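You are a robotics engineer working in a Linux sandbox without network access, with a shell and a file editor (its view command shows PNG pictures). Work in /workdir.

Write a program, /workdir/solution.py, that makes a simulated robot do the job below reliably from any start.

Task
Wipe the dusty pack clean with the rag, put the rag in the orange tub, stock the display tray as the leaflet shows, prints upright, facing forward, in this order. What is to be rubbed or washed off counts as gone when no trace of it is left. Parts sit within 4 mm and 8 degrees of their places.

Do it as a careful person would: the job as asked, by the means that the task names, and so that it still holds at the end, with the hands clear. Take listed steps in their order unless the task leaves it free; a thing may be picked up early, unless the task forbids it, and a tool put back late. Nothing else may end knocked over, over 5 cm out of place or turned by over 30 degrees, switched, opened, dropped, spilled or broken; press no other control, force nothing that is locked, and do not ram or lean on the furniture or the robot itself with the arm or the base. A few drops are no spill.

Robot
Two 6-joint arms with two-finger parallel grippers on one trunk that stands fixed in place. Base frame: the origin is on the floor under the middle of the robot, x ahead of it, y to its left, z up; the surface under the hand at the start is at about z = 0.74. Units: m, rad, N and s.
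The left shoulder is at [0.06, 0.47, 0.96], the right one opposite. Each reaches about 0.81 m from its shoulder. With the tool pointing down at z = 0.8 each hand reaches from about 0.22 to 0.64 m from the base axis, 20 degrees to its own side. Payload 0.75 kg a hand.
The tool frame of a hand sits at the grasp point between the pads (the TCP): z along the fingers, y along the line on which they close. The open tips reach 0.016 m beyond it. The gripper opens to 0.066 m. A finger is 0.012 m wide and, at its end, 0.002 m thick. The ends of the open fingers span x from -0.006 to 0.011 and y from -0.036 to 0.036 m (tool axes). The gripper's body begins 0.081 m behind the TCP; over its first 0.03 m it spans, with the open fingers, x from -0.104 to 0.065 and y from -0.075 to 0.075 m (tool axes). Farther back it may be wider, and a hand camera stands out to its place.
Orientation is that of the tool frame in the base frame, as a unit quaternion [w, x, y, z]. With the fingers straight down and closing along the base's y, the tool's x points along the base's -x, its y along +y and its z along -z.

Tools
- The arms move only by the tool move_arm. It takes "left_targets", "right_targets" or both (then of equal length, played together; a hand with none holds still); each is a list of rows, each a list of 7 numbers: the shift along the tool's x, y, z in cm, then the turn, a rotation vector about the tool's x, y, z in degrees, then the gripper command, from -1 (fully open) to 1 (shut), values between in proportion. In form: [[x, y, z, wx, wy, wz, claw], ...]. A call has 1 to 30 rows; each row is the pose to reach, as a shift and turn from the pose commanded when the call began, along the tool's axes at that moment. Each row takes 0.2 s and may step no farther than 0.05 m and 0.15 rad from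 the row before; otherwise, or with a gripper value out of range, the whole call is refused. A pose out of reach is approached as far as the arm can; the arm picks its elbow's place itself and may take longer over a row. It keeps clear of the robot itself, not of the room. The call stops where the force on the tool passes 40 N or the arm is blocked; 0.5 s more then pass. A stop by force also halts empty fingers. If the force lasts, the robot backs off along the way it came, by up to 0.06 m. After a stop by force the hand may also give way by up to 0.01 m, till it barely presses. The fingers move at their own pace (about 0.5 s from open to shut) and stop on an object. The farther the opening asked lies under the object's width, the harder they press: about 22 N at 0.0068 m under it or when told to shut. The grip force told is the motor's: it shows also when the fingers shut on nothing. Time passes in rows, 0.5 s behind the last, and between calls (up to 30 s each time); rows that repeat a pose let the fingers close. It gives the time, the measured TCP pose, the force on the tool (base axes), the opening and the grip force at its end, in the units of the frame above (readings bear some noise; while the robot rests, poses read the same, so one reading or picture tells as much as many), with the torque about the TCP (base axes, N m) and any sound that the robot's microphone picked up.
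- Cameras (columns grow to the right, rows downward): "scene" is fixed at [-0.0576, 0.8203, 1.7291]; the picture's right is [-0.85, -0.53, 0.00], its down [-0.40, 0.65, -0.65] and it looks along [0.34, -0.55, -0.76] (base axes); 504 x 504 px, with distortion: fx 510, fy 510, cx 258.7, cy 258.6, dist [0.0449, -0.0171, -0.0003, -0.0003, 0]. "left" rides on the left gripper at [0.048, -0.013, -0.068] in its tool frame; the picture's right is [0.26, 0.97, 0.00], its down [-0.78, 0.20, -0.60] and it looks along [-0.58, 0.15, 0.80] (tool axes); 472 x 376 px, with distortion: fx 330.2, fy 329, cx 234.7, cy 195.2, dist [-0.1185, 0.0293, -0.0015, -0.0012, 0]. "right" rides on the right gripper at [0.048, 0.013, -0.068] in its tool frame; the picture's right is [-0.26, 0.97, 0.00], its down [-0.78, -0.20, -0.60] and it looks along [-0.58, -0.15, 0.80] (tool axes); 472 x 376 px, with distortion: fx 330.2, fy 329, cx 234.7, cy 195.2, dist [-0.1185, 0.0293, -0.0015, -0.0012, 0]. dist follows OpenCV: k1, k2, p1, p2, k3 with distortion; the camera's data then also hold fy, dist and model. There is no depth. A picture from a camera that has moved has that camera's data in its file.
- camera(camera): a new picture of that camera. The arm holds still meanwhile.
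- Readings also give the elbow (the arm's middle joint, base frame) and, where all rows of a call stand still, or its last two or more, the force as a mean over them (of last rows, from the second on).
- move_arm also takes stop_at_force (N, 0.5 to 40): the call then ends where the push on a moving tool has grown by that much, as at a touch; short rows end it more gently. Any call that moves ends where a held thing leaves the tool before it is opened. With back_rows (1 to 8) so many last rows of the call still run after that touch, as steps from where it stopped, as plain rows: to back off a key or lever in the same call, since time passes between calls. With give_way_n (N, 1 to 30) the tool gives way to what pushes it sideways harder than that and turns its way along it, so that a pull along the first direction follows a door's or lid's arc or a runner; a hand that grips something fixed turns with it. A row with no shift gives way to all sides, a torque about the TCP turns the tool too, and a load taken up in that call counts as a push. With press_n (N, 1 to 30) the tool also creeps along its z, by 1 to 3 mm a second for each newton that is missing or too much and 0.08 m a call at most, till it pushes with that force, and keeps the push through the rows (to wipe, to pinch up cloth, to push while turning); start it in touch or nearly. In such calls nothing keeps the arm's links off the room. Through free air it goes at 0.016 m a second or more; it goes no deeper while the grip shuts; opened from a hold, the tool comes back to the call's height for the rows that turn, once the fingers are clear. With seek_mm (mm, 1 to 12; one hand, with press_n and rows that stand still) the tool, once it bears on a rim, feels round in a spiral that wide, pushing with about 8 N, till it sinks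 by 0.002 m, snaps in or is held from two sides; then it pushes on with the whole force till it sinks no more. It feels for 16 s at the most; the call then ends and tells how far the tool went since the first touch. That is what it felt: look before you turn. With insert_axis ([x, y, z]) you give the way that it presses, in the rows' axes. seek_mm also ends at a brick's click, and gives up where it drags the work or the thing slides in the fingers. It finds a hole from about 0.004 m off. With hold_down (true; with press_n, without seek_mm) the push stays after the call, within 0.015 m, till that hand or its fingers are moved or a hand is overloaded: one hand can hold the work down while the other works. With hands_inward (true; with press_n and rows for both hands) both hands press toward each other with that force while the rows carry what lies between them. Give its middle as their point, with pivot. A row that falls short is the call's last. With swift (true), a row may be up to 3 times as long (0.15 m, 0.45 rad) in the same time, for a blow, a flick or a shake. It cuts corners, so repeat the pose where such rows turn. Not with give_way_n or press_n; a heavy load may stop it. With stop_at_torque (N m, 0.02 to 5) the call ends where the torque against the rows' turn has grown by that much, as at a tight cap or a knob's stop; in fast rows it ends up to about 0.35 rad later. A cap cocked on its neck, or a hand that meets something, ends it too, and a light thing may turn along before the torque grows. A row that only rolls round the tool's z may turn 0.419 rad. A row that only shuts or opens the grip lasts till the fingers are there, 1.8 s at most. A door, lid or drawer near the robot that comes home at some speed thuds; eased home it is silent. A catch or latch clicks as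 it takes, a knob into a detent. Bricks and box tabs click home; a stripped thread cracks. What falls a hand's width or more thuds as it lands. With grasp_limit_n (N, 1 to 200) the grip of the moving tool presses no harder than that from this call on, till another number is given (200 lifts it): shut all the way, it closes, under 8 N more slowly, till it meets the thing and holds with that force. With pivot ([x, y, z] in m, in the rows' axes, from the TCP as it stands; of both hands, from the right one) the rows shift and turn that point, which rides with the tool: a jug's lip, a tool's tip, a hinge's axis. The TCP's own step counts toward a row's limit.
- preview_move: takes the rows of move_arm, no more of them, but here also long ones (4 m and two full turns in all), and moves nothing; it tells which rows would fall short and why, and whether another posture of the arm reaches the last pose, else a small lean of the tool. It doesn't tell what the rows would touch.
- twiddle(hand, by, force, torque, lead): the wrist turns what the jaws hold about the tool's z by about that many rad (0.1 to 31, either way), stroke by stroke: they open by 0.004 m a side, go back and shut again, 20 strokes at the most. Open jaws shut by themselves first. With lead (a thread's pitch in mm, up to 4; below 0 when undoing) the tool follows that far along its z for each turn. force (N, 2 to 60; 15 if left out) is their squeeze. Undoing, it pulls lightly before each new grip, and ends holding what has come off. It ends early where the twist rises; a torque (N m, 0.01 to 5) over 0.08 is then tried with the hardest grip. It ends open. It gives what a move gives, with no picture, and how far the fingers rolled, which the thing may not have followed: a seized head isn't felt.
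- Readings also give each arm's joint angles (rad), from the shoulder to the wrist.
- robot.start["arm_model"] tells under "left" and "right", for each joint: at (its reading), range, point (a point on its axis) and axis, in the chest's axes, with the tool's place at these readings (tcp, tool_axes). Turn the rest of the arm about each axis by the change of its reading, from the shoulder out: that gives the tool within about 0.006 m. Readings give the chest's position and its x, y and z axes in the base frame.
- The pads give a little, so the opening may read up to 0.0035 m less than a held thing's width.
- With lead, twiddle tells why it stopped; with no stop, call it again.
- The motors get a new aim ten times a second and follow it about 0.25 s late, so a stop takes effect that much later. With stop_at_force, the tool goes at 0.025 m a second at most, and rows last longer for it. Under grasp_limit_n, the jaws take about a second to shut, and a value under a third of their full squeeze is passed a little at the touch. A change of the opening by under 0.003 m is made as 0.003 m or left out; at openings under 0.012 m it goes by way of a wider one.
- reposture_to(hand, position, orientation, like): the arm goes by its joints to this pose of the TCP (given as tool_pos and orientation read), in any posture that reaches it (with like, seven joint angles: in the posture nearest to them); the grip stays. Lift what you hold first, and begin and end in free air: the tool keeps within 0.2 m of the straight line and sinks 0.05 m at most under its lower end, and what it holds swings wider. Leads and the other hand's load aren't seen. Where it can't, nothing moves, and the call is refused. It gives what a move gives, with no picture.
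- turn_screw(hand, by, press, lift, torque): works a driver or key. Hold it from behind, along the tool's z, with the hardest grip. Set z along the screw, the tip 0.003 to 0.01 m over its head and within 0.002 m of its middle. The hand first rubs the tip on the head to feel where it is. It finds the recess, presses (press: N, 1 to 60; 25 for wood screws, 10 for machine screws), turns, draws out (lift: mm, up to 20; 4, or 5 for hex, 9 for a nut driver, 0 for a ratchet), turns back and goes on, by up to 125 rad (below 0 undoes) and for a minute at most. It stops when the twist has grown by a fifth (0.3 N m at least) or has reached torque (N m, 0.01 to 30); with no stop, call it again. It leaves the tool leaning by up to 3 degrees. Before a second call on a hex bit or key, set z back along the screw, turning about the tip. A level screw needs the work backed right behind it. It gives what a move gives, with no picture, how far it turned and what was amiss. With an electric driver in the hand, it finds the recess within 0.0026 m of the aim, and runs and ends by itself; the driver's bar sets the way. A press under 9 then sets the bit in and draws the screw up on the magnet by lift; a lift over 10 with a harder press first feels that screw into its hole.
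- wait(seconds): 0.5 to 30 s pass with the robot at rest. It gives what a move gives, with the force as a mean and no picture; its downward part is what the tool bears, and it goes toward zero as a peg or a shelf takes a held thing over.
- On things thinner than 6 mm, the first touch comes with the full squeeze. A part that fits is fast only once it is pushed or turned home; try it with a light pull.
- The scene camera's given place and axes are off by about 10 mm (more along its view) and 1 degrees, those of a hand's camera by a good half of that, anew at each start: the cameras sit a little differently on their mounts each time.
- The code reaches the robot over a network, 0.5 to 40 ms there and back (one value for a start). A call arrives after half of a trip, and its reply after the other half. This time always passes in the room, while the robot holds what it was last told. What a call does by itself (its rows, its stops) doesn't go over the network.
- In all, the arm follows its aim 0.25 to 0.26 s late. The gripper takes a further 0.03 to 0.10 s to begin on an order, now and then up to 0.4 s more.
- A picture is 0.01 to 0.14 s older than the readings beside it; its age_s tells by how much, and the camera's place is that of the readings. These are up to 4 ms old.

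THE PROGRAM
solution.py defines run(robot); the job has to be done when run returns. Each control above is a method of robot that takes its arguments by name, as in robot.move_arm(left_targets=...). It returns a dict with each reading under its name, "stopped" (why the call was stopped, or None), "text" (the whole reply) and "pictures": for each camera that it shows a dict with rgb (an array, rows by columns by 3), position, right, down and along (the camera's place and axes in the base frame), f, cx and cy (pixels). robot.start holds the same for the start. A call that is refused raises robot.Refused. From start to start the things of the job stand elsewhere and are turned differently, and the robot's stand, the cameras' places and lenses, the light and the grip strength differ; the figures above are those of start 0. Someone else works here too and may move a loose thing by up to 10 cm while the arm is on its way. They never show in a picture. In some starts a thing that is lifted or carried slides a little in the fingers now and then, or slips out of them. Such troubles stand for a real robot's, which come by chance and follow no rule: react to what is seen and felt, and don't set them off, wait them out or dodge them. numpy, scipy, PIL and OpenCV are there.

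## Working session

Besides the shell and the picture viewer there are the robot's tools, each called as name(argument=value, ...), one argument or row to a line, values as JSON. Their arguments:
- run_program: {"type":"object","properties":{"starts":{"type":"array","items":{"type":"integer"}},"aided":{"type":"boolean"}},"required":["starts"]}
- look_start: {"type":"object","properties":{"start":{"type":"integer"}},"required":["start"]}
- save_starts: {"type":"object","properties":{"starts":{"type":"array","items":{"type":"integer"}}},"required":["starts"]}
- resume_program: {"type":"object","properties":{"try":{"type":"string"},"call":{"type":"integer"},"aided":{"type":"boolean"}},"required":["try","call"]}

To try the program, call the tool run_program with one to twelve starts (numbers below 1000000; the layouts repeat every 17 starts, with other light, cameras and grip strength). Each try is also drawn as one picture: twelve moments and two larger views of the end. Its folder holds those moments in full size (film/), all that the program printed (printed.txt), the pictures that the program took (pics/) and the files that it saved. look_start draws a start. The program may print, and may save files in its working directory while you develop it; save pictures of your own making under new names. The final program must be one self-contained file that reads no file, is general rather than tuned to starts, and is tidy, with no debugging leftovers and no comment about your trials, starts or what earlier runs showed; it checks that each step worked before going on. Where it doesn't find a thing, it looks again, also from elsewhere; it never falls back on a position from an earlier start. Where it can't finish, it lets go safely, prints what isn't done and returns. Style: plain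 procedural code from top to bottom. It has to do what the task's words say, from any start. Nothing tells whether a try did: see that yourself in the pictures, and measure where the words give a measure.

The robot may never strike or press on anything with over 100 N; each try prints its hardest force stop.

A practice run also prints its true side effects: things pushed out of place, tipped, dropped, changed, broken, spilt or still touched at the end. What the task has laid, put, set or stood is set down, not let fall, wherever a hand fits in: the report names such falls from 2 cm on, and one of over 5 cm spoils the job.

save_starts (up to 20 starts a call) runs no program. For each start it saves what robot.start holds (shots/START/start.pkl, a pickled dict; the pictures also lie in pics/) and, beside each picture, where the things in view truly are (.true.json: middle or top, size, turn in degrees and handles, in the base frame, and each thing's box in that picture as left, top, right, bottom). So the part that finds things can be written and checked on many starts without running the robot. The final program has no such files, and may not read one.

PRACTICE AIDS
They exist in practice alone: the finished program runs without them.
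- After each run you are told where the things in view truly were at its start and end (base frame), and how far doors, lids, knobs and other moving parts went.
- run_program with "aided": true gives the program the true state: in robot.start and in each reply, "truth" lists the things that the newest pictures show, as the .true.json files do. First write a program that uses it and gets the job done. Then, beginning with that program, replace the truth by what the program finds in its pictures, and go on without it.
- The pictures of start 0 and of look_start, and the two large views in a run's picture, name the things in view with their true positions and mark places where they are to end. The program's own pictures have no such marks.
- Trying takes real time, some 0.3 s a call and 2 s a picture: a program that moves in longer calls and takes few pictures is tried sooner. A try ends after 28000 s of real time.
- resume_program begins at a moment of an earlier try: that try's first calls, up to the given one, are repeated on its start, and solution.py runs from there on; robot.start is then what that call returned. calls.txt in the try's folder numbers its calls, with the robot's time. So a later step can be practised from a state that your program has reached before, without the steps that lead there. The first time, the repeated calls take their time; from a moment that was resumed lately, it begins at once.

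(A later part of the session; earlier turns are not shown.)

```bash
cd /workdir && cat src/s8_stock.py src/s9_run.py dev/hook.py dev/full.py dev/dv.py mk.sh tmp/ov.py tmp/ls.py dev/world.py dev/load.py
```

```text
# ---------------------------------------------------------------- racks

def lane(colour):
    return where("tray") @ shift(LANES[colour], 0, 0.003)


def sits(name, seat, distance, degrees):
    d = nudge_of(inv(seat) @ where(name))
    return bool((abs(d) < spread_of(distance, degrees)).all())


def watch_tray(name, cameras):
    """Fit the thing in the right hand and the tray under it."""
    unsettle(name, "right", 0.0004, 0.8)
    for camera in cameras:
        view = snap(camera)
        if camera == "left" or "rack" in name:
            lock_on(view, name, [name], 30)
        confirm(view, "tray")


def set_rack(colour):
    name, up = colour + " rack", shift(z=0.075)
    if S.things[name].parent != "right":
        root = root_of(name)
        check(root)
        G = choose("right", name, rack_grasps(), [where(name), up @ where(name), lane(colour), up @ lane(colour)], 0.064)
        travel("right", up @ where(name) @ G, 0.064)
        confirm(snap("right"), root)
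        if not 0.044 < close_on("right", name, G, 20, 0.022) < 0.057:
            raise Trouble(f"the {name} is not in the fingers")
        seize(name, "right", G, 2.5)
        glide("right", [up @ where("right")])
        refit(snap("right"), name, pinch_point(name, "right"))
    travel("right", tool_for(name, "right", up @ lane(colour)))
    unsettle(name, "right", 0.001, 2)
    confirm(inspect(name, "right", face("left", lane(colour), (0, 0, 0.07))), "tray")
    for height in (0.06, 0.018):
        watch_tray(name, SIDE)
        bring(name, "right", lane(colour) @ shift(z=height), (0, 0, 0))
    glide("right", [tool_for(name, "right", lane(colour) @ shift(z=-0.003))], 0.03)
    watch_tray(name, ["left"])
    note("rack down", show(inv(lane(colour)) @ where(name)))
    if not sits(name, lane(colour), 0.004, 4):
        glide("right", [up @ where("right")])
        raise Trouble(f"the {name} does not go down")
    let_go(name, "right", "tray", 0.064, 0.08)
    for camera in SIDE:
        confirm(snap(camera), "tray")
    note("rack set", show(inv(lane(colour)) @ where(name)))
    park("left")
    if not sits(name, lane(colour), 0.003, 3):
        raise Trouble(f"the {name} does not sit in its lane")


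# ---------------------------------------------------------------- packs

CLEAR_OF_FINS = shift(z=0.06)
CLEAR_OF_PACKS = shift(z=0.068) @ rx(20 * DEG) @ shift(z=0.062)
MEETING = shift(0.36, 0, 0.975) @ rz(-np.pi / 2)
PACK_FORCE, PACK_GAP = 7, 0.026


def sort_packs():
    """The packs for each rack, by the colour of the stripes on their seals, front ones first."""
    purple = dict.fromkeys(PACKS, 0.0)
    for turned in (0, 25):
        view = look("left", "carton", turned)
        confirm(view, "carton")
        for name in PACKS:
            stripes = np.array([part.mean(0) for part in S.things[name].form.sought])
            uv = pixels(view, apply(where(name, view.camera), stripes))[None]
            purple[name] += (2 * sample(view.colours["purple"], uv) - sample(view.colours["print"], uv)).mean()
    note("purple", str({k[-1]: round(float(v), 2) for k, v in purple.items()}))
    by_colour = sorted(PACKS, key=purple.get)
    return {colour: sorted(names, key=lambda name: PACKS.index(name) % 4)
            for colour, names in (("purple", by_colour[4:]), ("blue", by_colour[:4]))}


def pack_way(M):
    return [M, M @ CLEAR_OF_FINS, M @ CLEAR_OF_PACKS]


def pick_pack(name, hand, onward):
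    """Draw a pack out of its slot, with a grasp that also serves at the onward poses."""
    root = root_of(name)
    G = choose(hand, name, pack_grasps(hand), pack_way(where(name)) + onward, PACK_GAP, PACKS)
    travel(hand, where(name) @ shift(z=0.05) @ G, PACK_GAP)
    if not any(confirm(view, root) for _, view in zip(range(3), face(OTHER[hand], where(name), (0, 0, 0.07)))):
        raise Moved(root)
    width = close_on(hand, name, G, PACK_FORCE, 0.036)
    note("pack gripped", width, show(G))
    if not 0.011 < width < 0.023:
        raise Trouble(f"{name} is not in the fingers")
    way = pack_way(where(name))
    seize(name, hand, G, (3, 2, 3))
    glide(hand, [tool_for(name, hand, M) for M in way[1:]], 0.05)


def hand_over(name, seat):
    park("right")
    travel("left", tool_for(name, "left", MEETING))
    unsettle(name, "left", 0.001, (5, 2, 3))
    inspect(name, "left", face("right", where(name), (0, 0, 0), 12))
    note("pack shown", show(inv(MEETING) @ where(name)))
    back, around = shift(z=-0.05), obstacles("right", [name])
    for G in ranked("right", pack_grasps("right"), [where(name), *pack_way(seat)], 0.04, PACKS):
        if burden("right", [where(name) @ G @ back]) < np.inf and room("right", [where(name) @ G], 0.04, around) > 0.008:
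            break
    else:
        raise Trouble("the hands have no way to meet")
    travel("right", where(name) @ G @ back, 0.04)
    glide("right", [where(name) @ G], 0.04)
    settle("right", where(name) @ G, TIP, 0.001, 3)
    width = pinch("right", PACK_FORCE)
    note("taken over", width, show(G))
    if not 0.011 < width < 0.023:
        raise Trouble(f"{name} is not in the right hand's fingers")
    seize(name, "right", G, 3)
    set_grip("left", 0.04)
    glide("left", [where("left") @ shift(z=-0.06)])
    park("left")


def insert_pack(name, rack, k):
    def seat(M=np.eye(4)):
        return where(rack) @ slot(k) @ M

    foot = (0, 0, -0.06)
    travel("right", tool_for(name, "right", seat(CLEAR_OF_PACKS)))
    unsettle(name, "right", 0.001, 3)
    confirm(inspect(name, "right", face("left", where(name), foot)), "tray")
    confirm(snap("right"), "tray")
    glide("right", [tool_for(name, "right", seat(CLEAR_OF_FINS))])
    for _ in range(3):
        bring(name, "right", seat(shift(z=0.04)), foot)
        watch_tray(name, ["left"])
        if abs(apply(inv(seat()) @ where(name), foot)[0]) < 0.0013:
            break
    glide("right", [tool_for(name, "right", seat())], 0.03)
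    watch_tray(name, ["left"])
    note("pack down", show(inv(seat()) @ where(name)))
    if not sits(name, seat(), (0.004, 0.007, 0.006), (10, 5, 8)):
        glide("right", [seat(CLEAR_OF_FINS) @ inv(seat()) @ where("right")])
        raise Trouble(f"{name} does not go down")
    let_go(name, "right", rack, PACK_GAP, 0.06)
    confirm(snap("left"), "tray")
    note("pack set", show(inv(seat()) @ where(name)))
    park("left")
    if not sits(name, seat(), (0.004, 0.006, 0.003), (7, 4, 6)):
        raise Trouble(f"{name} does not sit in its slot")


def stock_pack(name, colour, k):
    rack = colour + " rack"
    if S.things[name].parent == "carton":
        bring_within_reach("carton", "left", fin_grasps(), [
            where(other, "carton") @ CLEAR_OF_FINS @ grasp((-0.016, 0, 0.032), -45, 8)
            for other in members("carton") if len(members("carton")) < len(PACKS)])
        park("right")
        pick_pack(name, "left", [MEETING])
    if S.things[name].parent == "left":
        hand_over(name, where(rack) @ slot(k))
    if S.things[name].parent == rack:
        pick_pack(name, "right", pack_way(where(rack) @ slot(k)))
    insert_pack(name, rack, k)


# ---------------------------------------------------------------- sign and tickets

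def socket(name):
    return where("tray") @ shift(*np.array(SOCKETS[name]) / 1000, 0.0345)


def plug_card(name):
    up = shift(z=0.04)
    if S.things[name].parent != "right":
        root = root_of(name)
        check(root)
        G = choose("right", name, card_grasps(name), [where(name), where(name) @ up, socket(name), socket(name) @ up], 0.025)
        travel("right", where(name) @ up @ G, 0.025)
        if name != "sign":
            confirm(snap("right"), root)
        close_on("right", name, G, 200, 0.022)
        seize(name, "right", G, (1, 1.5, 1))
        if name != "sign":
            S.things[name].form = label_shape()
        glide("right", [tool_for(name, "right", where(name) @ up)], 0.04)
    travel("right", tool_for(name, "right", socket(name) @ up))
    views = face("left", socket(name), (0, 0, 0.06 if name == "sign" else 0.03))
    confirm(inspect(name, "right", views), "tray")
    confirm(snap("right"), "tray")
    bring(name, "right", socket(name) @ shift(z=0.026), (0, 0, 0), 0.03)
    confirm(inspect(name, "right", views), "tray")
    bring(name, "right", socket(name) @ shift(z=0.023), (0, 0, 0), 0.03, 0.0006, 5)
    note("at mouth", show(inv(socket(name)) @ where(name)))
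    for height in (0.008, -0.003):
        glide("right", [tool_for(name, "right", socket(name) @ shift(z=height))], 0.02)
        watch_tray(name, ["left"])
        note("card down", show(inv(socket(name)) @ where(name)), str(S.reply["right_force"]))
        if not sits(name, socket(name), (0.004, 0.004, height + 0.007), 6):
            glide("right", [tool_for(name, "right", socket(name) @ up)], 0.04)
            unsettle(name, "right", 0.001, 2)
            raise Trouble(f"the {name} does not go in")
    let_go(name, "right", "tray", 0.025, 0.04)
    confirm(snap("left"), "tray")
    note("card set", show(inv(socket(name)) @ where(name)))
    park("left")
    if not sits(name, socket(name), 0.0035, 7):
        raise Trouble(f"the {name} does not sit in its socket")


def draw_tray_near():
    """Bring the far end of the tray within the right hand's reach."""
    bring_within_reach("tray", "right", rim_grasps(), [
        shift(LANES["purple"]) @ slot(3) @ CLEAR_OF_FINS @ grasp((0.016, 0, 0.032), 45, 8),
        shift(0, 0.1123, 0.075) @ grasp((0.03, 0, 0.132), 60)])


# ---------------------------------------------------------------- the job

def held(hand):
    return [name for name in family(hand) if name not in fingers(hand)]


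def recover(trouble):
    if isinstance(trouble, Dropped):
        hand = trouble.args[0]
        S.rag_held = False
        set_grip(hand, 0.066)
        for name in held(hand):
            M = where(name)
            put(name, *M[:2, 3], yaw_of(M), flat(0.05, 30))
            mark(name, False)
            if name not in STANDING:
                park(hand);snap("scene");look(hand, name, target=np.array([*M[:2, 3], 0.77]))
                raise RuntimeError(name)
            find(name)
    for hand in SIDE:
        if not held(hand) and not (hand == "left" and S.rag_held):
            if S.grip[hand] == 0:
                set_grip(hand, 0.026)
                glide(hand, [shift(z=0.05) @ where(hand)])
            park(hand)
    if isinstance(trouble, Moved):
        find(trouble.args[0])


def attempt(step, *arguments):
    for _ in range(3):
        try:
            return step(*arguments)
        except Trouble as trouble:
            print(f"{step.__name__}: {type(trouble).__name__} {trouble}")
            recover(trouble)
    raise RuntimeError(step.__name__)


def run(robot):
    begin(robot)
    S.rag_held, S.dust = False, None
    survey(robot.start)
    packs = attempt(sort_packs)
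    attempt(wipe)
    attempt(put_rag_away)
    park("left")
    park("right")
    attempt(draw_tray_near)
    for colour in LANES:
        attempt(set_rack, colour)
    for colour in LANES:
        for name, k in zip(packs[colour], (3, 2, 1, 0)):
            attempt(stock_pack, name, colour, k)
    attempt(plug_card, "sign")
    attempt(put_back, "tray", "right", rim_grasps())
    attempt(plug_card, "purple ticket")
    attempt(plug_card, "blue ticket")
    park("right")
    attempt(put_back, "carton", "left", fin_grasps())
    park("left")

# dev: log every picture, dump at exit
_snap=snap
def snap(camera):
    v=_snap(camera)
    if LOG: LOG[-1]['after']=LOG[-1].get('after') or None
    keep(v,sys._getframe(1).f_code.co_name+'<'+sys._getframe(2).f_code.co_name);return v
_lock=lock_on
def lock_on(view,name,mem,least,spans=None):
    r=_lock(view,name,mem,least,spans)
    if LOG and LOG[-1]['picture'] is view.picture:
        LOG[-1].setdefault('locks',[]).append((name,round(r)))
        if r: LOG[-1]['mem']=remember()
    return r
TN={'tray':'display tray','blue rack':0,'purple rack':0,'tub':0,'sign':'red sign','blue ticket':'blue price ticket','purple ticket':'purple price ticket'}
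def errors(tag=''):
    r=S.robot.camera(camera='scene');T=truths(r);out=[]
    for n,k in TN.items():
        if (k or n) in TRUE:
            M=where(n);t=TRUE[k or n];c=apply(M,(0,0,{'sign':.075}.get(n,.03)));out.append(f"{n[:8]} {((c[:2]-t.get('centre',t.get('top'))[:2])*1000).round()} {wrap(yaw_of(M)-t['yaw']*DEG)/DEG:.0f}")
    P=np.array([t['centre'] for t in T if 'pack' in t['name']])
    if len(P): out.append('packs '+str([round(norm(P-where(p)[:3,3],axis=1).min()*1000) for p in PACKS]))
    print(tag,f"t={S.reply['t']:.0f} n={len(LOG)} cpu={time.process_time():.0f}",' | '.join(out))

NOTES=open('notes.txt','w');T0=time.time()
def note(tag,*a):
    print(f"[{S.reply['t']:.0f}s r{time.time()-T0:.0f} n{len(LOG)} c{getattr(S.robot,'n',0)}] {tag}",*[np.round(v*1000,1) if isinstance(v,float) else v for v in a],f"| op {S.opening['left']*1000:.1f} {S.opening['right']*1000:.1f}",file=NOTES,flush=True)
_print=print
def print(*a,**k):
    if 'file' not in k and hasattr(S,'reply'): note('!!',*map(str,a));_print(f'n{len(LOG)}',*a,**k)
    else: _print(*a,**k)
class Counted:
    def __init__(s,r): s.r=r;s.n=0;s.start=r.start;s.Refused=r.Refused
    def __getattr__(s,k):
        f=getattr(s.r,k)
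        def g(**kw): s.n+=1;return f(**kw)
        return g
def checkpoint(tag):
    d={k:v for k,v in vars(S).items() if k!='robot'};pickle.dump((d,S.robot.n,S.robot.start),open(f'/workdir/tmp/ck_{tag}.pkl','wb'));print('CHECKPOINT',tag,S.robot.n)
def reload(tag,robot):
    d,n,st=pickle.load(open(f'/workdir/tmp/ck_{tag}.pkl','rb'));S.robot=Counted(robot);S.robot.n=n;S.robot.start=st
    begin(S.robot);list_things();forms={k:t.form for k,t in S.things.items()};vars(S).update(d)
    for k,t in S.things.items(): t.form=forms[k]

_run=run
NO=int(os.getcwd().split('start')[-1]) if 'start' in os.getcwd() else 5000
class Done(Exception): pass
if NO<1000:
    def wipe(): pass
    def put_rag_away(): pass
elif NO<2000:
    def draw_tray_near():
        note('idle');S.robot.wait(seconds=10);note('idle');S.robot.wait(seconds=10);note('idle')
        for a,d in ((25,25),(5,30)):
            M=where(DUSTY)
            if aim_camera('right',apply(M,(0,0,.012)),.15,slant(yaw_of(M)+(90+a)*DEG,d)): confirm(snap('right'),'carton')
        raise Done
def final_truth():
    T=[t for c in ('scene',) for t in S.robot.camera(camera=c).get('truth',[])]
    P=lambda t:pose(t.get('centre',t.get('top')))@rz(t['yaw']*DEG)
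    tr=[t for t in T if t['name']=='display tray']
    if not tr: return
    I=inv(P(tr[0])@shift(z=-.0272));out=[]
    seats=[shift(x,0,.003)@slot(k) for x in LANES.values() for k in range(4)]+[shift(x,0,.0302) for x in LANES.values()]+[shift(x/1000,y/1000,.0345+(.075 if n=='sign' else .03)) for n,(x,y) in SOCKETS.items()]
    for t in T:
        if any(w in t['name'] for w in('pack','rack','sign','price')):
            M=I@P(t);d=min((M[:3,3]-s[:3,3] for s in seats),key=norm)*1000;out.append(f"{t['name'].split()[-1][:2]}{d[0]:+.0f}{d[1]:+.0f}{d[2]:+.0f}/{yaw_of(M)/DEG:.0f}" if norm(d)<30 else t['name'].split()[-1][:2]+'?')
    _print(*out)
def run(robot):
    try: _run(Counted(robot));final_truth()
    except Done: pass
    except Exception as e:
        import traceback;note('crash',traceback.format_exc());print('CRASH',repr(e),[f.name for f in traceback.extract_tb(e.__traceback__)][2:])
    finally: note('end',f'cpu {time.process_time():.0f}');dump()
# dev helpers (exec'd after the src files)
import pickle,sys,os,time
np.set_printoptions(precision=2,suppress=True,linewidth=170)
def overlay(view,names=None,sc=2,rot=True):
    im=cv2.resize(np.ascontiguousarray(view.picture['rgb'][:,:,::-1]),None,fx=sc,fy=sc,interpolation=cv2.INTER_CUBIC)
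    for name in (names if names is not None else [n for n in family_of_all() if S.things[n].form.outlined and n!="leaflet"]):
        s=outline(view,name)
        if not len(s[0]): continue
        uv=pixels(view,apply(where(name,view.camera),s[0]));_,off,cl=find_edges(view,name,s,3)
        for a,o,c in zip(uv,off,cl):
            cv2.circle(im,tuple(np.round(((a+.5)*sc-.5)*8).astype(int).tolist()),8,(0,255,0) if c>0 and abs(o)<1.2 else (0,0,255),-1,cv2.LINE_AA,3)
    return im[::-1,::-1].copy() if rot and view.camera!='scene camera' else im
def sheet(ims,name,cols=3):
    H=max(i.shape[0] for i in ims);W=max(i.shape[1] for i in ims);M=np.zeros(((len(ims)+cols-1)//cols*H,cols*W,3),np.uint8)
    for k,im in enumerate(ims): M[k//cols*H:k//cols*H+im.shape[0],k%cols*W:k%cols*W+im.shape[1]]=im
    cv2.imwrite(name,M)
def label(im,t): cv2.putText(im,str(t),(3,14),0,0.5,(0,255,255),1);return im
def show(M): return np.r_[M[:3,3]*1000,turn_of(M)/DEG].round(1)
LOG=[]
def keep(view,tag=''):
    LOG.append(dict(tag=tag,camera=view.camera,picture=view.picture,q={h:S.q[h].copy() for h in SIDE},opening=dict(S.opening),mem=remember(),reply=S.reply));return view
def dump(): 
    for e in LOG:
        for f in e['mem'][2].values(): f['form']=None
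    pickle.dump((S.robot.start,LOG),open('log.pkl','wb'))
def recall(e):
    S.q={h:e['q'][h].copy() for h in SIDE};S.load={h:gravity_torques(h,S.q[h]) for h in SIDE};S.opening=dict(e['opening']);S.x,S.P=e['mem'][0].copy(),e['mem'][1].copy()
    old=S.things;S.things={k:SimpleNamespace(**{**f,'form':old[k].form if k in old else None}) for k,f in e['mem'][2].items()}
    return view_of(e['camera'].split()[0],e['picture'])
TRUE={}
def truths(r):
    for t in r.get('truth',[]): TRUE[t['name']]=t
    return r.get('truth',[])
def tpose(name): t=TRUE[name];return on_table(*t.get('centre',t.get('top'))[:2],t['yaw']*DEG)
def state(h): return f"t={S.reply['t']:.0f} op={S.opening[h]*1000:.1f} g={S.reply[h+'_grip_force']} F={S.reply[h+'_force']}"
def fitshape(obs,build,par,free,spans,prior=2.0,loose=(.003,1.5)):
    """obs: list of (entry-like recall function giving view, name). per-observation pose is free."""
    from scipy.spatial import cKDTree
    D=[np.zeros(6) for _ in obs];p0=dict(par)
    for span in spans:
        names=free if span<=7 else [];N=6*len(obs)+len(names);H=np.zeros((N,N));g=np.zeros(N);rs=[];cache={}
        for a,(get,name,arg) in enumerate(obs):
            if arg not in cache:
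                cache[arg]=(build(par,arg),[build({**par,k:par[k]+.01},arg) for k in names])
            form,alts=cache[arg]
            v=get();t=S.things[name];t.form=form;t.pose=t.pose@nudge(S.x[t.at])@nudge(D[a]);S.x[t.at]=0
            s=outline(v,name);W=1/spread_of(*loose)**2;sl=slice(6*a,6*a+6);H[sl,sl]+=np.diag(W);g[sl]-=W*D[a]
            if len(s[0])<4: continue
            n,off,cl=find_edges(v,name,s,span);M=where(name,v.camera);X=apply(M,s[0])
            slope=(np.c_[n,-(n*X[:,:2]).sum(1)/X[:,2]]*v.picture['f']/X[:,2:])@M[:3,:3]
            J=np.zeros((len(X),N));J[:,sl]=np.c_[slope,np.cross(s[0],slope)]
            for k,f in enumerate(alts):
                d,i=cKDTree(f.points).query(s[0]);J[:,6*len(obs)+k]=((f.points[i]-s[0])*slope).sum(1)/.01*(d<1e-4)
            no=max(.5,span/4);w=cl/no**2/(1+(off/no)**2);H+=J.T@(J*w[:,None]);g+=J.T@(w*off);rs.append(off[cl>0])
        for k,nm in enumerate(names): H[6*len(obs)+k,6*len(obs)+k]+=1/prior**2;g[6*len(obs)+k]-=(par[nm]-p0[nm])/prior**2
        x=np.linalg.solve(H,g)
        for a in range(len(obs)): D[a]+=x[6*a:6*a+6]
        for k,nm in enumerate(names): par[nm]+=x[6*len(obs)+k]
    print('med',np.median(abs(np.concatenate(rs))).round(2),len(np.concatenate(rs)),{k:round(float(v),2) for k,v in par.items()})
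    return D
def posed(obs,D,build,par):
    for (get,name,arg),d in zip(obs,D):
        v=get();t=S.things[name];t.form=build(par,arg);t.pose=t.pose@nudge(S.x[t.at])@nudge(d);S.x[t.at]=0;yield v,name
def ray(v,u,rot=False):
    p=v.picture;u=np.array(u,float)
    if rot: u=v.size-1-u
    K=np.array([[p['f'],0,p['cx']],[0,p['fy'],p['cy']],[0,0,1]]);n=cv2.undistortPoints(u[None,None],K,np.array(p['dist']))[0,0]
    C=where(v.camera);return C[:3,3],C[:3,:3]@np.r_[n,1]
def at_z(v,u,z,rot=False):
    e,r=ray(v,u,rot);return e+r*(z-e[2])/r[2]
def tri(rays):
    A=sum(np.eye(3)-np.outer(unit(r),unit(r)) for e,r in rays);return np.linalg.solve(A,sum((np.eye(3)-np.outer(unit(r),unit(r)))@e for e,r in rays))
def loadrun(run):
    import glob
    d=sorted(glob.glob(f'/workdir/runs/{run}*'))[0];st,L=pickle.load(open(d+'/log.pkl','rb'));begin(SimpleNamespace(start=st));list_things();return L
#!/bin/bash
# mk.sh [extra files]: build solution.py from src + extras
cd /workdir; cat src/s[1-9]*.py "$@" > solution.py
exec(open('/workdir/dev/load.py').read())
L=loadrun(sys.argv[1]);cols,sc=int(sys.argv[2]),float(sys.argv[3]);sel=eval(sys.argv[4]) if len(sys.argv)>4 else range(len(L));ims=[]
for i in sel:
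    if i>=len(L): continue
    v=recall(L[i]);im=overlay(v,[n for n in family_of_all() if S.things[n].form.outlined and n!='leaflet'],max(sc,1))
    if sc<1: im=cv2.resize(im,None,fx=sc,fy=sc,interpolation=cv2.INTER_AREA)
    ims.append(label(im[:int(376*sc),:int(472*sc)].copy(),f"{i%len(L)} {v.camera[0]} {L[i]['tag'][:22]}"))
sheet(ims,'tmp/a.png',cols)
import pickle,sys,glob
st,L=pickle.load(open(sorted(glob.glob(f'/workdir/runs/{sys.argv[1]}*'))[0]+'/log.pkl','rb'))
for i in (eval(sys.argv[2]) if len(sys.argv)>2 else range(len(L))):
    if i<len(L): print(i,f"{L[i]['reply']['t']:.0f}",L[i]['camera'][0],L[i]['tag'],' '.join(f'{n}:{r}' for n,r in L[i].get('locks',[])))
exec(open('/workdir/dev/layouts.py').read())
def world(i):
    st=pickle.load(open(f'/workdir/shots/{i}/start.pkl','rb'));begin(SimpleNamespace(start=st));list_things();o=layout(i)
    find_leaflet(view_of('scene',st['pictures']['scene']))
    for n,k in (('tray','display tray'),('blue rack',0),('purple rack',0),('carton',0),('tub',0)):
        t=o.get(k or n,(.31,.25,-90));put(n,t[0],t[1],t[2]*DEG,flat(0,0))
    t=o['purple price ticket'];M=on_table(t[0],t[1],t[2]*DEG)@shift(.1);put('block',M[0,3],M[1,3],t[2]*DEG,flat(0,0))
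    for h in SIDE: S.q[h]=S.goal[h]=angles_for(h,shift(0.33, 0.47 * SIDE[h], 1.06) @ DOWN);S.load[h]=gravity_torques(h,S.q[h])
import glob
for _f in sorted(glob.glob('/workdir/src/s[1-9]*.py'))+['/workdir/dev/dv.py']: exec(compile(open(_f).read(),_f,'exec'))
if os.path.exists('/workdir/tmp/a.png'): os.remove('/workdir/tmp/a.png')
```

```bash
cd /workdir && for s in 1003 1010; do echo == $s; cat runs/020_start$s/notes.txt | cut -c1-200; done; for s in 0 5 7 9; do echo == $s; cat runs/020_start$s/notes.txt | grep -v '^  ' | cut -c1-170 | tail -22; done
```

```text
== 1003
[93s r89 n27 c55] purple {'0': -2.0, '1': 2.0, '2': 2.0, '3': -1.99, '4': 2.0, '5': -2.0, '6': -2.0, '7': 2.0} | op 66.0 66.0
[113s r147 n32 c68] rag lifted | op 8.4 66.0
[129s r274 n33 c73] wiped 12.0 0.269 0.269 5.1 | op 7.2 66.0
[142s r374 n34 c76] wiped 15.1 0.092 0.312 8.6 | op 7.2 66.0
[154s r465 n35 c79] wiped 21.8 0.079 0.317 2.5 | op 7.2 66.0
[166s r559 n36 c82] wiped 22.3 0.101 0.320 0.0 | op 7.2 66.0
[181s r626 n38 c90] rag in tub 1.0 | op 65.8 66.0
[190s r630 n38 c92] idle | op 65.8 66.0
[190s r636 n38 c93] idle | op 65.8 66.0
[190s r642 n38 c94] idle | op 65.8 66.0
[219s r648 n40 c98] end cpu 18 | op 65.8 66.0
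== 1010
[99s r94 n34 c65] purple {'0': -2.0, '1': 2.0, '2': 2.0, '3': -1.99, '4': 2.0, '5': -2.0, '6': -2.0, '7': 2.0} | op 65.9 65.9
[116s r149 n38 c76] rag lifted | op 9.9 65.9
[133s r279 n39 c81] wiped 12.0 0.236 0.236 0 | op 9.3 65.9
[146s r370 n40 c84] wiped 8.5 0.119 0.286 0 | op 9.3 65.9
[158s r467 n41 c87] wiped 5.0 0.172 0.172 2.5 | op 9.0 65.9
[171s r569 n42 c90] wiped 5.5 0.206 0.304 2.5 | op 9.0 65.9
[183s r654 n43 c93] wiped 6.0 0.060 0.308 7.6 | op 9.0 65.9
[195s r749 n44 c96] wiped 11.6 0.095 0.238 0.3 | op 9.0 65.9
[208s r838 n45 c99] wiped 9.9 0.057 0.233 0.5 | op 9.0 65.9
[227s r929 n47 c107] rag in tub 1.0 | op 65.9 65.9
[236s r935 n47 c109] idle | op 65.9 65.9
[236s r942 n47 c110] idle | op 65.9 65.9
[236s r948 n47 c111] idle | op 65.9 65.9
[272s r959 n49 c116] end cpu 23 | op 65.9 65.9
== 0
[602s r544 n83 c307] pack shown [-0.6 -1.6 -0.5  3.9  0.6  1.7] | op 17.6 65.9
[614s r555 n83 c313] taken over 17.6 [  28.     0.    43.1    0.  -145.     0. ] | op 17.6 17.6
[636s r578 n87 c326] pack down [-0.6 -1.9  2.3 -1.9  0.8  0.2] | op 65.5 17.6
[640s r583 n88 c329] pack set [-3.7 -3.9 -2.3 -4.  -0.5  0.4] | op 65.5 25.9
[664s r599 n89 c338] pack gripped 18.0 [-22.3  -2.1  47.    3.2 144.7  10.1] | op 18.0 65.9
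[680s r614 n90 c343] pack shown [ 0.2 -0.2 -4.8  6.7  1.9 -0.1] | op 18.0 65.9
[692s r624 n90 c347] taken over 17.6 [  28.     0.    43.1    0.  -145.     0. ] | op 17.6 17.6
[715s r647 n94 c362] pack down [-0.8 -2.4  1.5 -2.2  1.1  0. ] | op 65.5 17.6
[718s r651 n95 c365] pack set [-2.1 -3.8 -1.7 -4.6 -0.3  0.1] | op 65.5 25.6
[743s r668 n96 c374] pack gripped 18.0 [ -28.    -1.5   43.  -164.4    3.6  -51.8] | op 18.0 65.9
[761s r685 n97 c379] pack shown [-0.6  1.6 -3.8  5.9  1.1 -0.4] | op 18.0 65.9
[772s r697 n97 c383] taken over 17.6 [  28.     0.    43.1    0.  -145.     0. ] | op 17.6 17.6
[796s r726 n101 c396] pack down [-1.  -1.4  0.2 -2.   0.7  0.7] | op 65.9 17.6
[800s r730 n102 c399] pack set [-2.6 -3.  -0.7 -4.5 -0.3  0.3] | op 65.9 25.9
[823s r746 n103 c409] !! plug_card: Trouble no clear way for the right arm | op 65.9 2.2
[824s r747 n103 c410] !! plug_card: Trouble no clear way for the right arm | op 65.9 2.2
[824s r748 n103 c411] !! plug_card: Trouble no clear way for the right arm | op 65.9 2.2
[825s r749 n103 c412] crash Traceback (most recent call last):
RuntimeError: plug_card
 | op 65.9 2.2
[825s r749 n103 c412] !! CRASH RuntimeError('plug_card') ['attempt'] | op 65.9 2.2
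[825s r749 n103 c412] end cpu 38 | op 65.9 2.2
== 5
[108s r97 n28 c66] !! draw_tray_near: Trouble the tray has not followed | op 66.0 66.0
[129s r112 n30 c76] slide tray 0.0 [  66.5 -101.6   49.6 -167.    -0.    -0. ] [  7.2 -30.8   0.    0.    0.  -36. ] | op 66.0 0.0
[142s r122 n32 c83] slid [-38.3  27.1   0.    0.    0.   36.2] | op 66.0 66.0
[142s r122 n32 c83] !! draw_tray_near: Trouble the tray has not followed | op 66.0 66.0
[158s r135 n34 c92] slide tray 9.2 [ 115.6  -66.5   49.6  120.4 -120.4  -13.7] [  6.1 -40.8   0.    0.    0.  -39. ] | op 66.0 9.2
[172s r146 n35 c97] slid [-1.1 -4.2  0.   0.   0.   1.3] | op 66.0 65.6
[209s r178 n44 c123] rack down [ 0.2 -0.  -0.5  0.2  0.1  0.2] | op 66.0 51.7
[212s r182 n46 c127] rack set [-0.1 -0.7 -0.6  0.1 -0.1  0.4] | op 66.0 63.6
[246s r212 n55 c152] rack down [-0.2  0.1 -0.4  0.4  0.6  0. ] | op 66.0 50.3
[249s r215 n57 c156] rack set [-0.5 -0.5 -0.5 -0.1  0.6 -0.1] | op 66.0 64.3
[274s r232 n58 c166] pack gripped 18.7 [-22.3  -2.1  47.    3.2 144.7  10.1] | op 18.7 64.3
[277s r234 n58 c168] !! stock_pack: Dropped left | op 0.0 64.3
[287s r241 n60 c173] crash Traceback (most recent call last):
<run_path>.Dropped: left

During handling of the above exception, another exception occurred:

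Traceback (most recent call last):
RuntimeError: pack 4
 | op 66.0 64.3
[287s r241 n60 c173] !! CRASH RuntimeError('pack 4') ['attempt', 'recover'] | op 66.0 64.3
[287s r241 n60 c173] end cpu 23 | op 66.0 64.3
== 7
[85s r79 n24 c49] purple {'0': -2.0, '1': 2.0, '2': 2.0, '3': -1.99, '4': 2.0, '5': -2.0, '6': -2.0, '7': 2.0} | op 65.9 65.9
[125s r115 n33 c80] rack down [-1.   0.7  1.9  1.7  0.7  0.8] | op 65.9 52.8
[128s r118 n35 c84] rack set [-0.6 -1.2 -0.1 -0.1  0.   0.7] | op 65.9 63.8
[167s r152 n44 c111] rack down [-0.  -0.3 -0.3 -0.   0.7 -0.1] | op 65.9 50.2
[170s r155 n46 c115] rack set [ 0.2 -0.7 -0.   0.1  0.  -0.3] | op 65.9 64.2
[197s r173 n47 c125] pack gripped 19.8 [ -29.8   -2.3   40.5 -153.3    8.4  -63.5] | op 19.8 64.2
[214s r189 n48 c130] pack shown [ 1.9 -2.  -1.   7.8  0.9 -2.6] | op 18.8 64.2
[227s r200 n48 c136] taken over 19.2 [  29.8   -1.2   40.8    3.9 -134.7   -9.4] | op 18.8 19.2
[252s r225 n52 c151] pack down [-0.2 -2.1  1.  -2.   0.3  0.7] | op 65.7 18.6
[255s r228 n53 c154] pack set [-1.2 -3.2 -0.5 -2.8  0.4  1. ] | op 65.7 25.6
[262s r234 n54 c157] !! stock_pack: Trouble the left hand has no way to hold the carton | op 65.7 25.6
[275s r243 n55 c161] !! stock_pack: Trouble the left hand has no way to hold the carton | op 65.7 25.6
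[283s r249 n56 c165] !! stock_pack: Trouble the left hand has no way to hold the carton | op 65.7 25.6
[288s r252 n56 c167] crash Traceback (most recent call last):
RuntimeError: stock_pack
 | op 65.7 25.6
[288s r252 n56 c167] !! CRASH RuntimeError('stock_pack') ['attempt'] | op 65.7 25.6
[288s r252 n56 c167] end cpu 23 | op 65.7 25.6
== 9
[87s r82 n24 c49] purple {'0': -2.0, '1': 2.0, '2': 2.0, '3': -1.99, '4': 1.67, '5': -1.67, '6': -1.67, '7': 1.67} | op 65.9 65.9
[126s r116 n33 c77] rack down [-0.3 -0.6 -0.2 -0.1  0.2  0.4] | op 65.9 50.3
[130s r120 n35 c81] rack set [-0.5 -0.3 -0.1  0.2  0.6  0.6] | op 65.9 64.2
[169s r153 n44 c108] rack down [-1.1 -1.1 -0.3 -0.1  0.1  0.1] | op 65.9 50.2
[173s r157 n46 c112] rack set [0.1 1.  2.4 3.9 0.2 0. ] | op 65.9 64.2
[180s r161 n46 c114] !! set_rack: Trouble the blue rack does not sit in its lane | op 65.9 64.2
[219s r194 n55 c144] rack down [-0.3 -0.5 -0.   0.   0.   0.3] | op 65.9 51.3
[224s r199 n57 c148] rack set [0.3 1.2 2.4 3.8 0.  0.1] | op 65.9 64.2
[231s r204 n57 c150] !! set_rack: Trouble the blue rack does not sit in its lane | op 65.9 64.2
[269s r236 n66 c178] rack down [-0.7 -0.4  0.1 -0.1  0.2  0.3] | op 65.9 51.1
[273s r240 n68 c182] rack set [0.6 1.6 2.7 3.3 0.3 0.4] | op 65.9 64.0
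[280s r245 n68 c184] !! set_rack: Trouble the blue rack does not sit in its lane | op 65.9 64.0
[287s r249 n68 c187] crash Traceback (most recent call last):
RuntimeError: set_rack
 | op 65.9 64.0
[287s r249 n68 c187] !! CRASH RuntimeError('set_rack') ['attempt'] | op 65.9 64.0
[287s r249 n68 c187] end cpu 22 | op 65.9 64.0
```

```bash
cd /workdir && cat runs/020_start5/notes.txt | head -12 | cut -c1-170; python tmp/ls.py 020_start5 "range(20,40)"; python tmp/ov.py 020_start5 4 0.8 "range(24,36)"
```

```text
[79s r74 n24 c49] purple {'0': -1.83, '1': 2.0, '2': 1.83, '3': -1.83, '4': 2.0, '5': -2.0, '6': -2.0, '7': 2.0} | op 66.0 66.0
[97s r88 n26 c59] slide tray 0.0 [  66.5 -101.6   49.6 -167.    -0.    -0. ] [ -3.4 -29.8   0.    0.    0.  -33. ] | op 66.0 0.0
[108s r97 n28 c66] slid [-25.5  38.8   0.   -0.   -0.   31.8] | op 66.0 66.0
[108s r97 n28 c66] !! draw_tray_near: Trouble the tray has not followed | op 66.0 66.0
[129s r112 n30 c76] slide tray 0.0 [  66.5 -101.6   49.6 -167.    -0.    -0. ] [  7.2 -30.8   0.    0.    0.  -36. ] | op 66.0 0.0
[142s r122 n32 c83] slid [-38.3  27.1   0.    0.    0.   36.2] | op 66.0 66.0
[142s r122 n32 c83] !! draw_tray_near: Trouble the tray has not followed | op 66.0 66.0
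[158s r135 n34 c92] slide tray 9.2 [ 115.6  -66.5   49.6  120.4 -120.4  -13.7] [  6.1 -40.8   0.    0.    0.  -39. ] | op 66.0 9.2
[172s r146 n35 c97] slid [-1.1 -4.2  0.   0.   0.   1.3] | op 66.0 65.6
[209s r178 n44 c123] rack down [ 0.2 -0.  -0.5  0.2  0.1  0.2] | op 66.0 51.7
[212s r182 n46 c127] rack set [-0.1 -0.7 -0.6  0.1 -0.1  0.4] | op 66.0 63.6
[246s r212 n55 c152] rack down [-0.2  0.1 -0.4  0.4  0.6  0. ] | op 66.0 50.3
20 69 l look<check carton:449 tray:0 blue rack:0 purple rack:0 block:0 tub:0
21 73 s survey<run tray:241 blue rack:240 purple rack:240 block:0 tub:0 carton:0
22 76 l look<sort_packs carton:462
23 79 l look<sort_packs carton:462
24 87 r look<check tray:199 blue rack:0 purple rack:0 block:0 tub:0 carton:0
25 92 r slide<bring_within_reach tray:86
26 107 r look<check tray:0
27 108 r look<find tray:202 tray:0 tray:174 tray:0 blue rack:0 purple rack:0 block:0 tub:0 carton:0
28 119 r look<check tray:197 blue rack:0 purple rack:0 block:0 tub:0 carton:0
29 124 r slide<bring_within_reach tray:85
30 141 r look<check tray:0
31 142 r look<find tray:211 tray:0 tray:189 tray:0 blue rack:0 purple rack:0 block:0 tub:0 carton:0
32 152 r look<check tray:193 blue rack:0 purple rack:0 block:0 tub:0 carton:0
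33 154 r slide<bring_within_reach tray:64
34 172 r look<check tray:170 blue rack:0 purple rack:0 block:0 tub:0 carton:43
35 176 r look<check purple rack:213 tray:0 blue rack:40 block:0 tub:0 carton:0
36 182 r set_rack<attempt purple rack:75
37 188 r set_rack<attempt purple rack:50
38 200 l face<inspect purple rack:167 tray:97
39 200 l watch_tray<set_rack purple rack:172 tray:98
```

View /workdir/tmp/a.png

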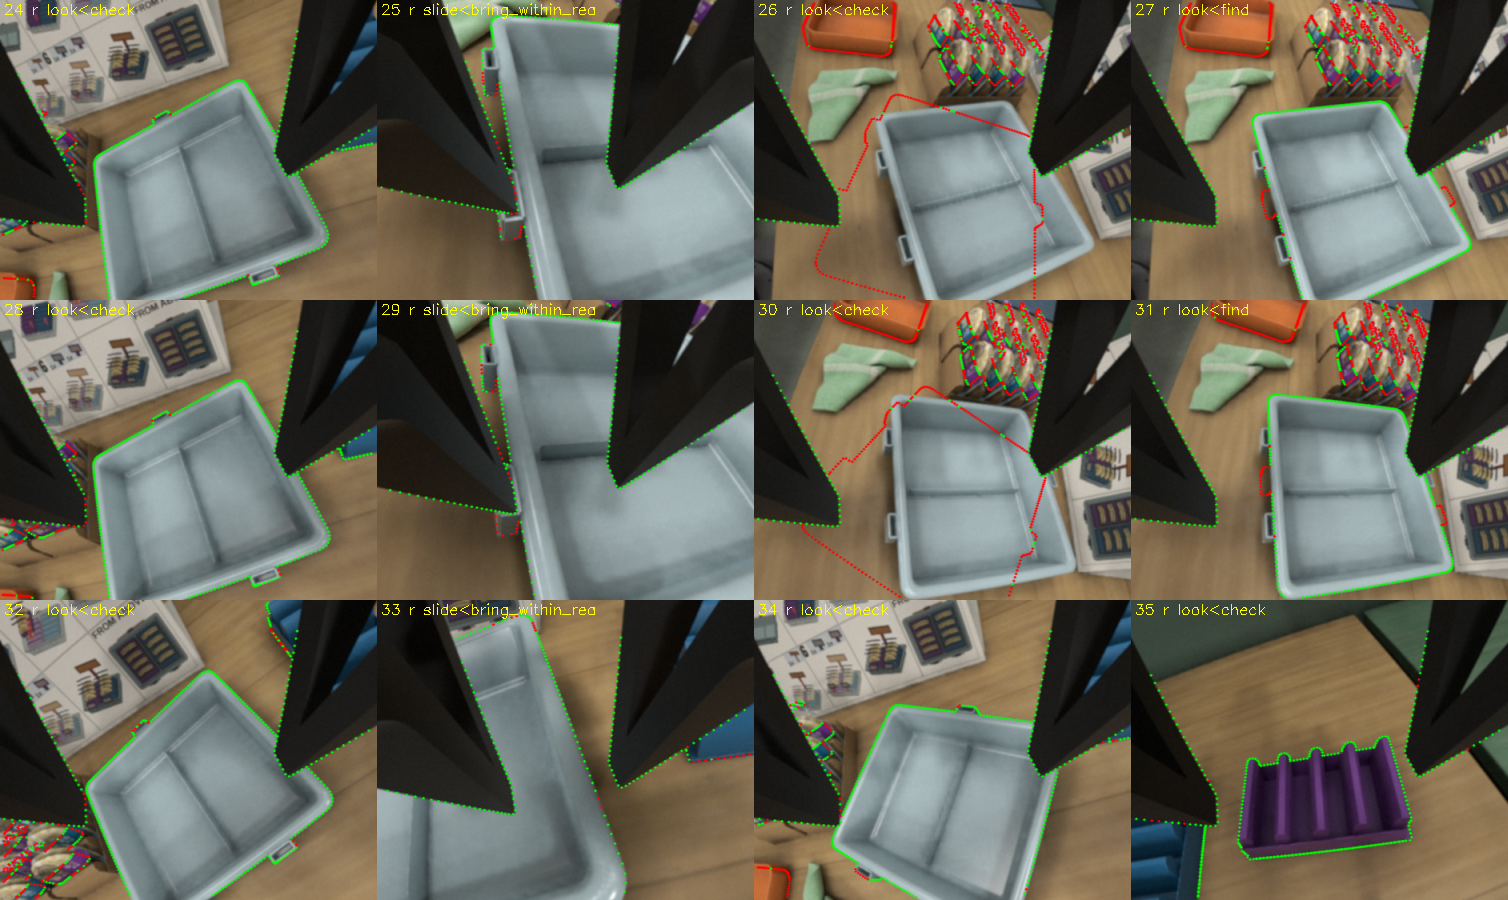

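```bash
cd /workdir && ls runs/020_start5; sed -n 163,172p runs/020_start5/calls.txt | cut -c1-300; python tmp/ls.py 020_start9 "range(40,48)"; python tmp/ov.py 020_start9 3 1 "range(40,46)"
```

```text
calls.txt
film
film.png
log.pkl
notes.txt
pics
printed.txt
solution.py
163 270.1 s move_arm
164 271.6 s move_arm
165 272.3 s move_arm
166 274.0 s move_arm
167 276.4 s move_arm
168 277.1 s reposture_to
169 278.5 s move_arm
170 283.2 s move_arm
171 283.2 s camera
172 286.8 s move_arm
40 162 r watch_tray<set_rack blue rack:70 tray:0
41 163 l watch_tray<set_rack blue rack:130 tray:104
42 163 r watch_tray<set_rack blue rack:68 tray:0
43 169 l watch_tray<set_rack blue rack:0 tray:123
44 173 l set_rack<attempt tray:205
45 173 r set_rack<attempt tray:123
46 191 r look<check tray:419 block:0 tub:0 carton:0
47 196 r set_rack<attempt tray:144
```

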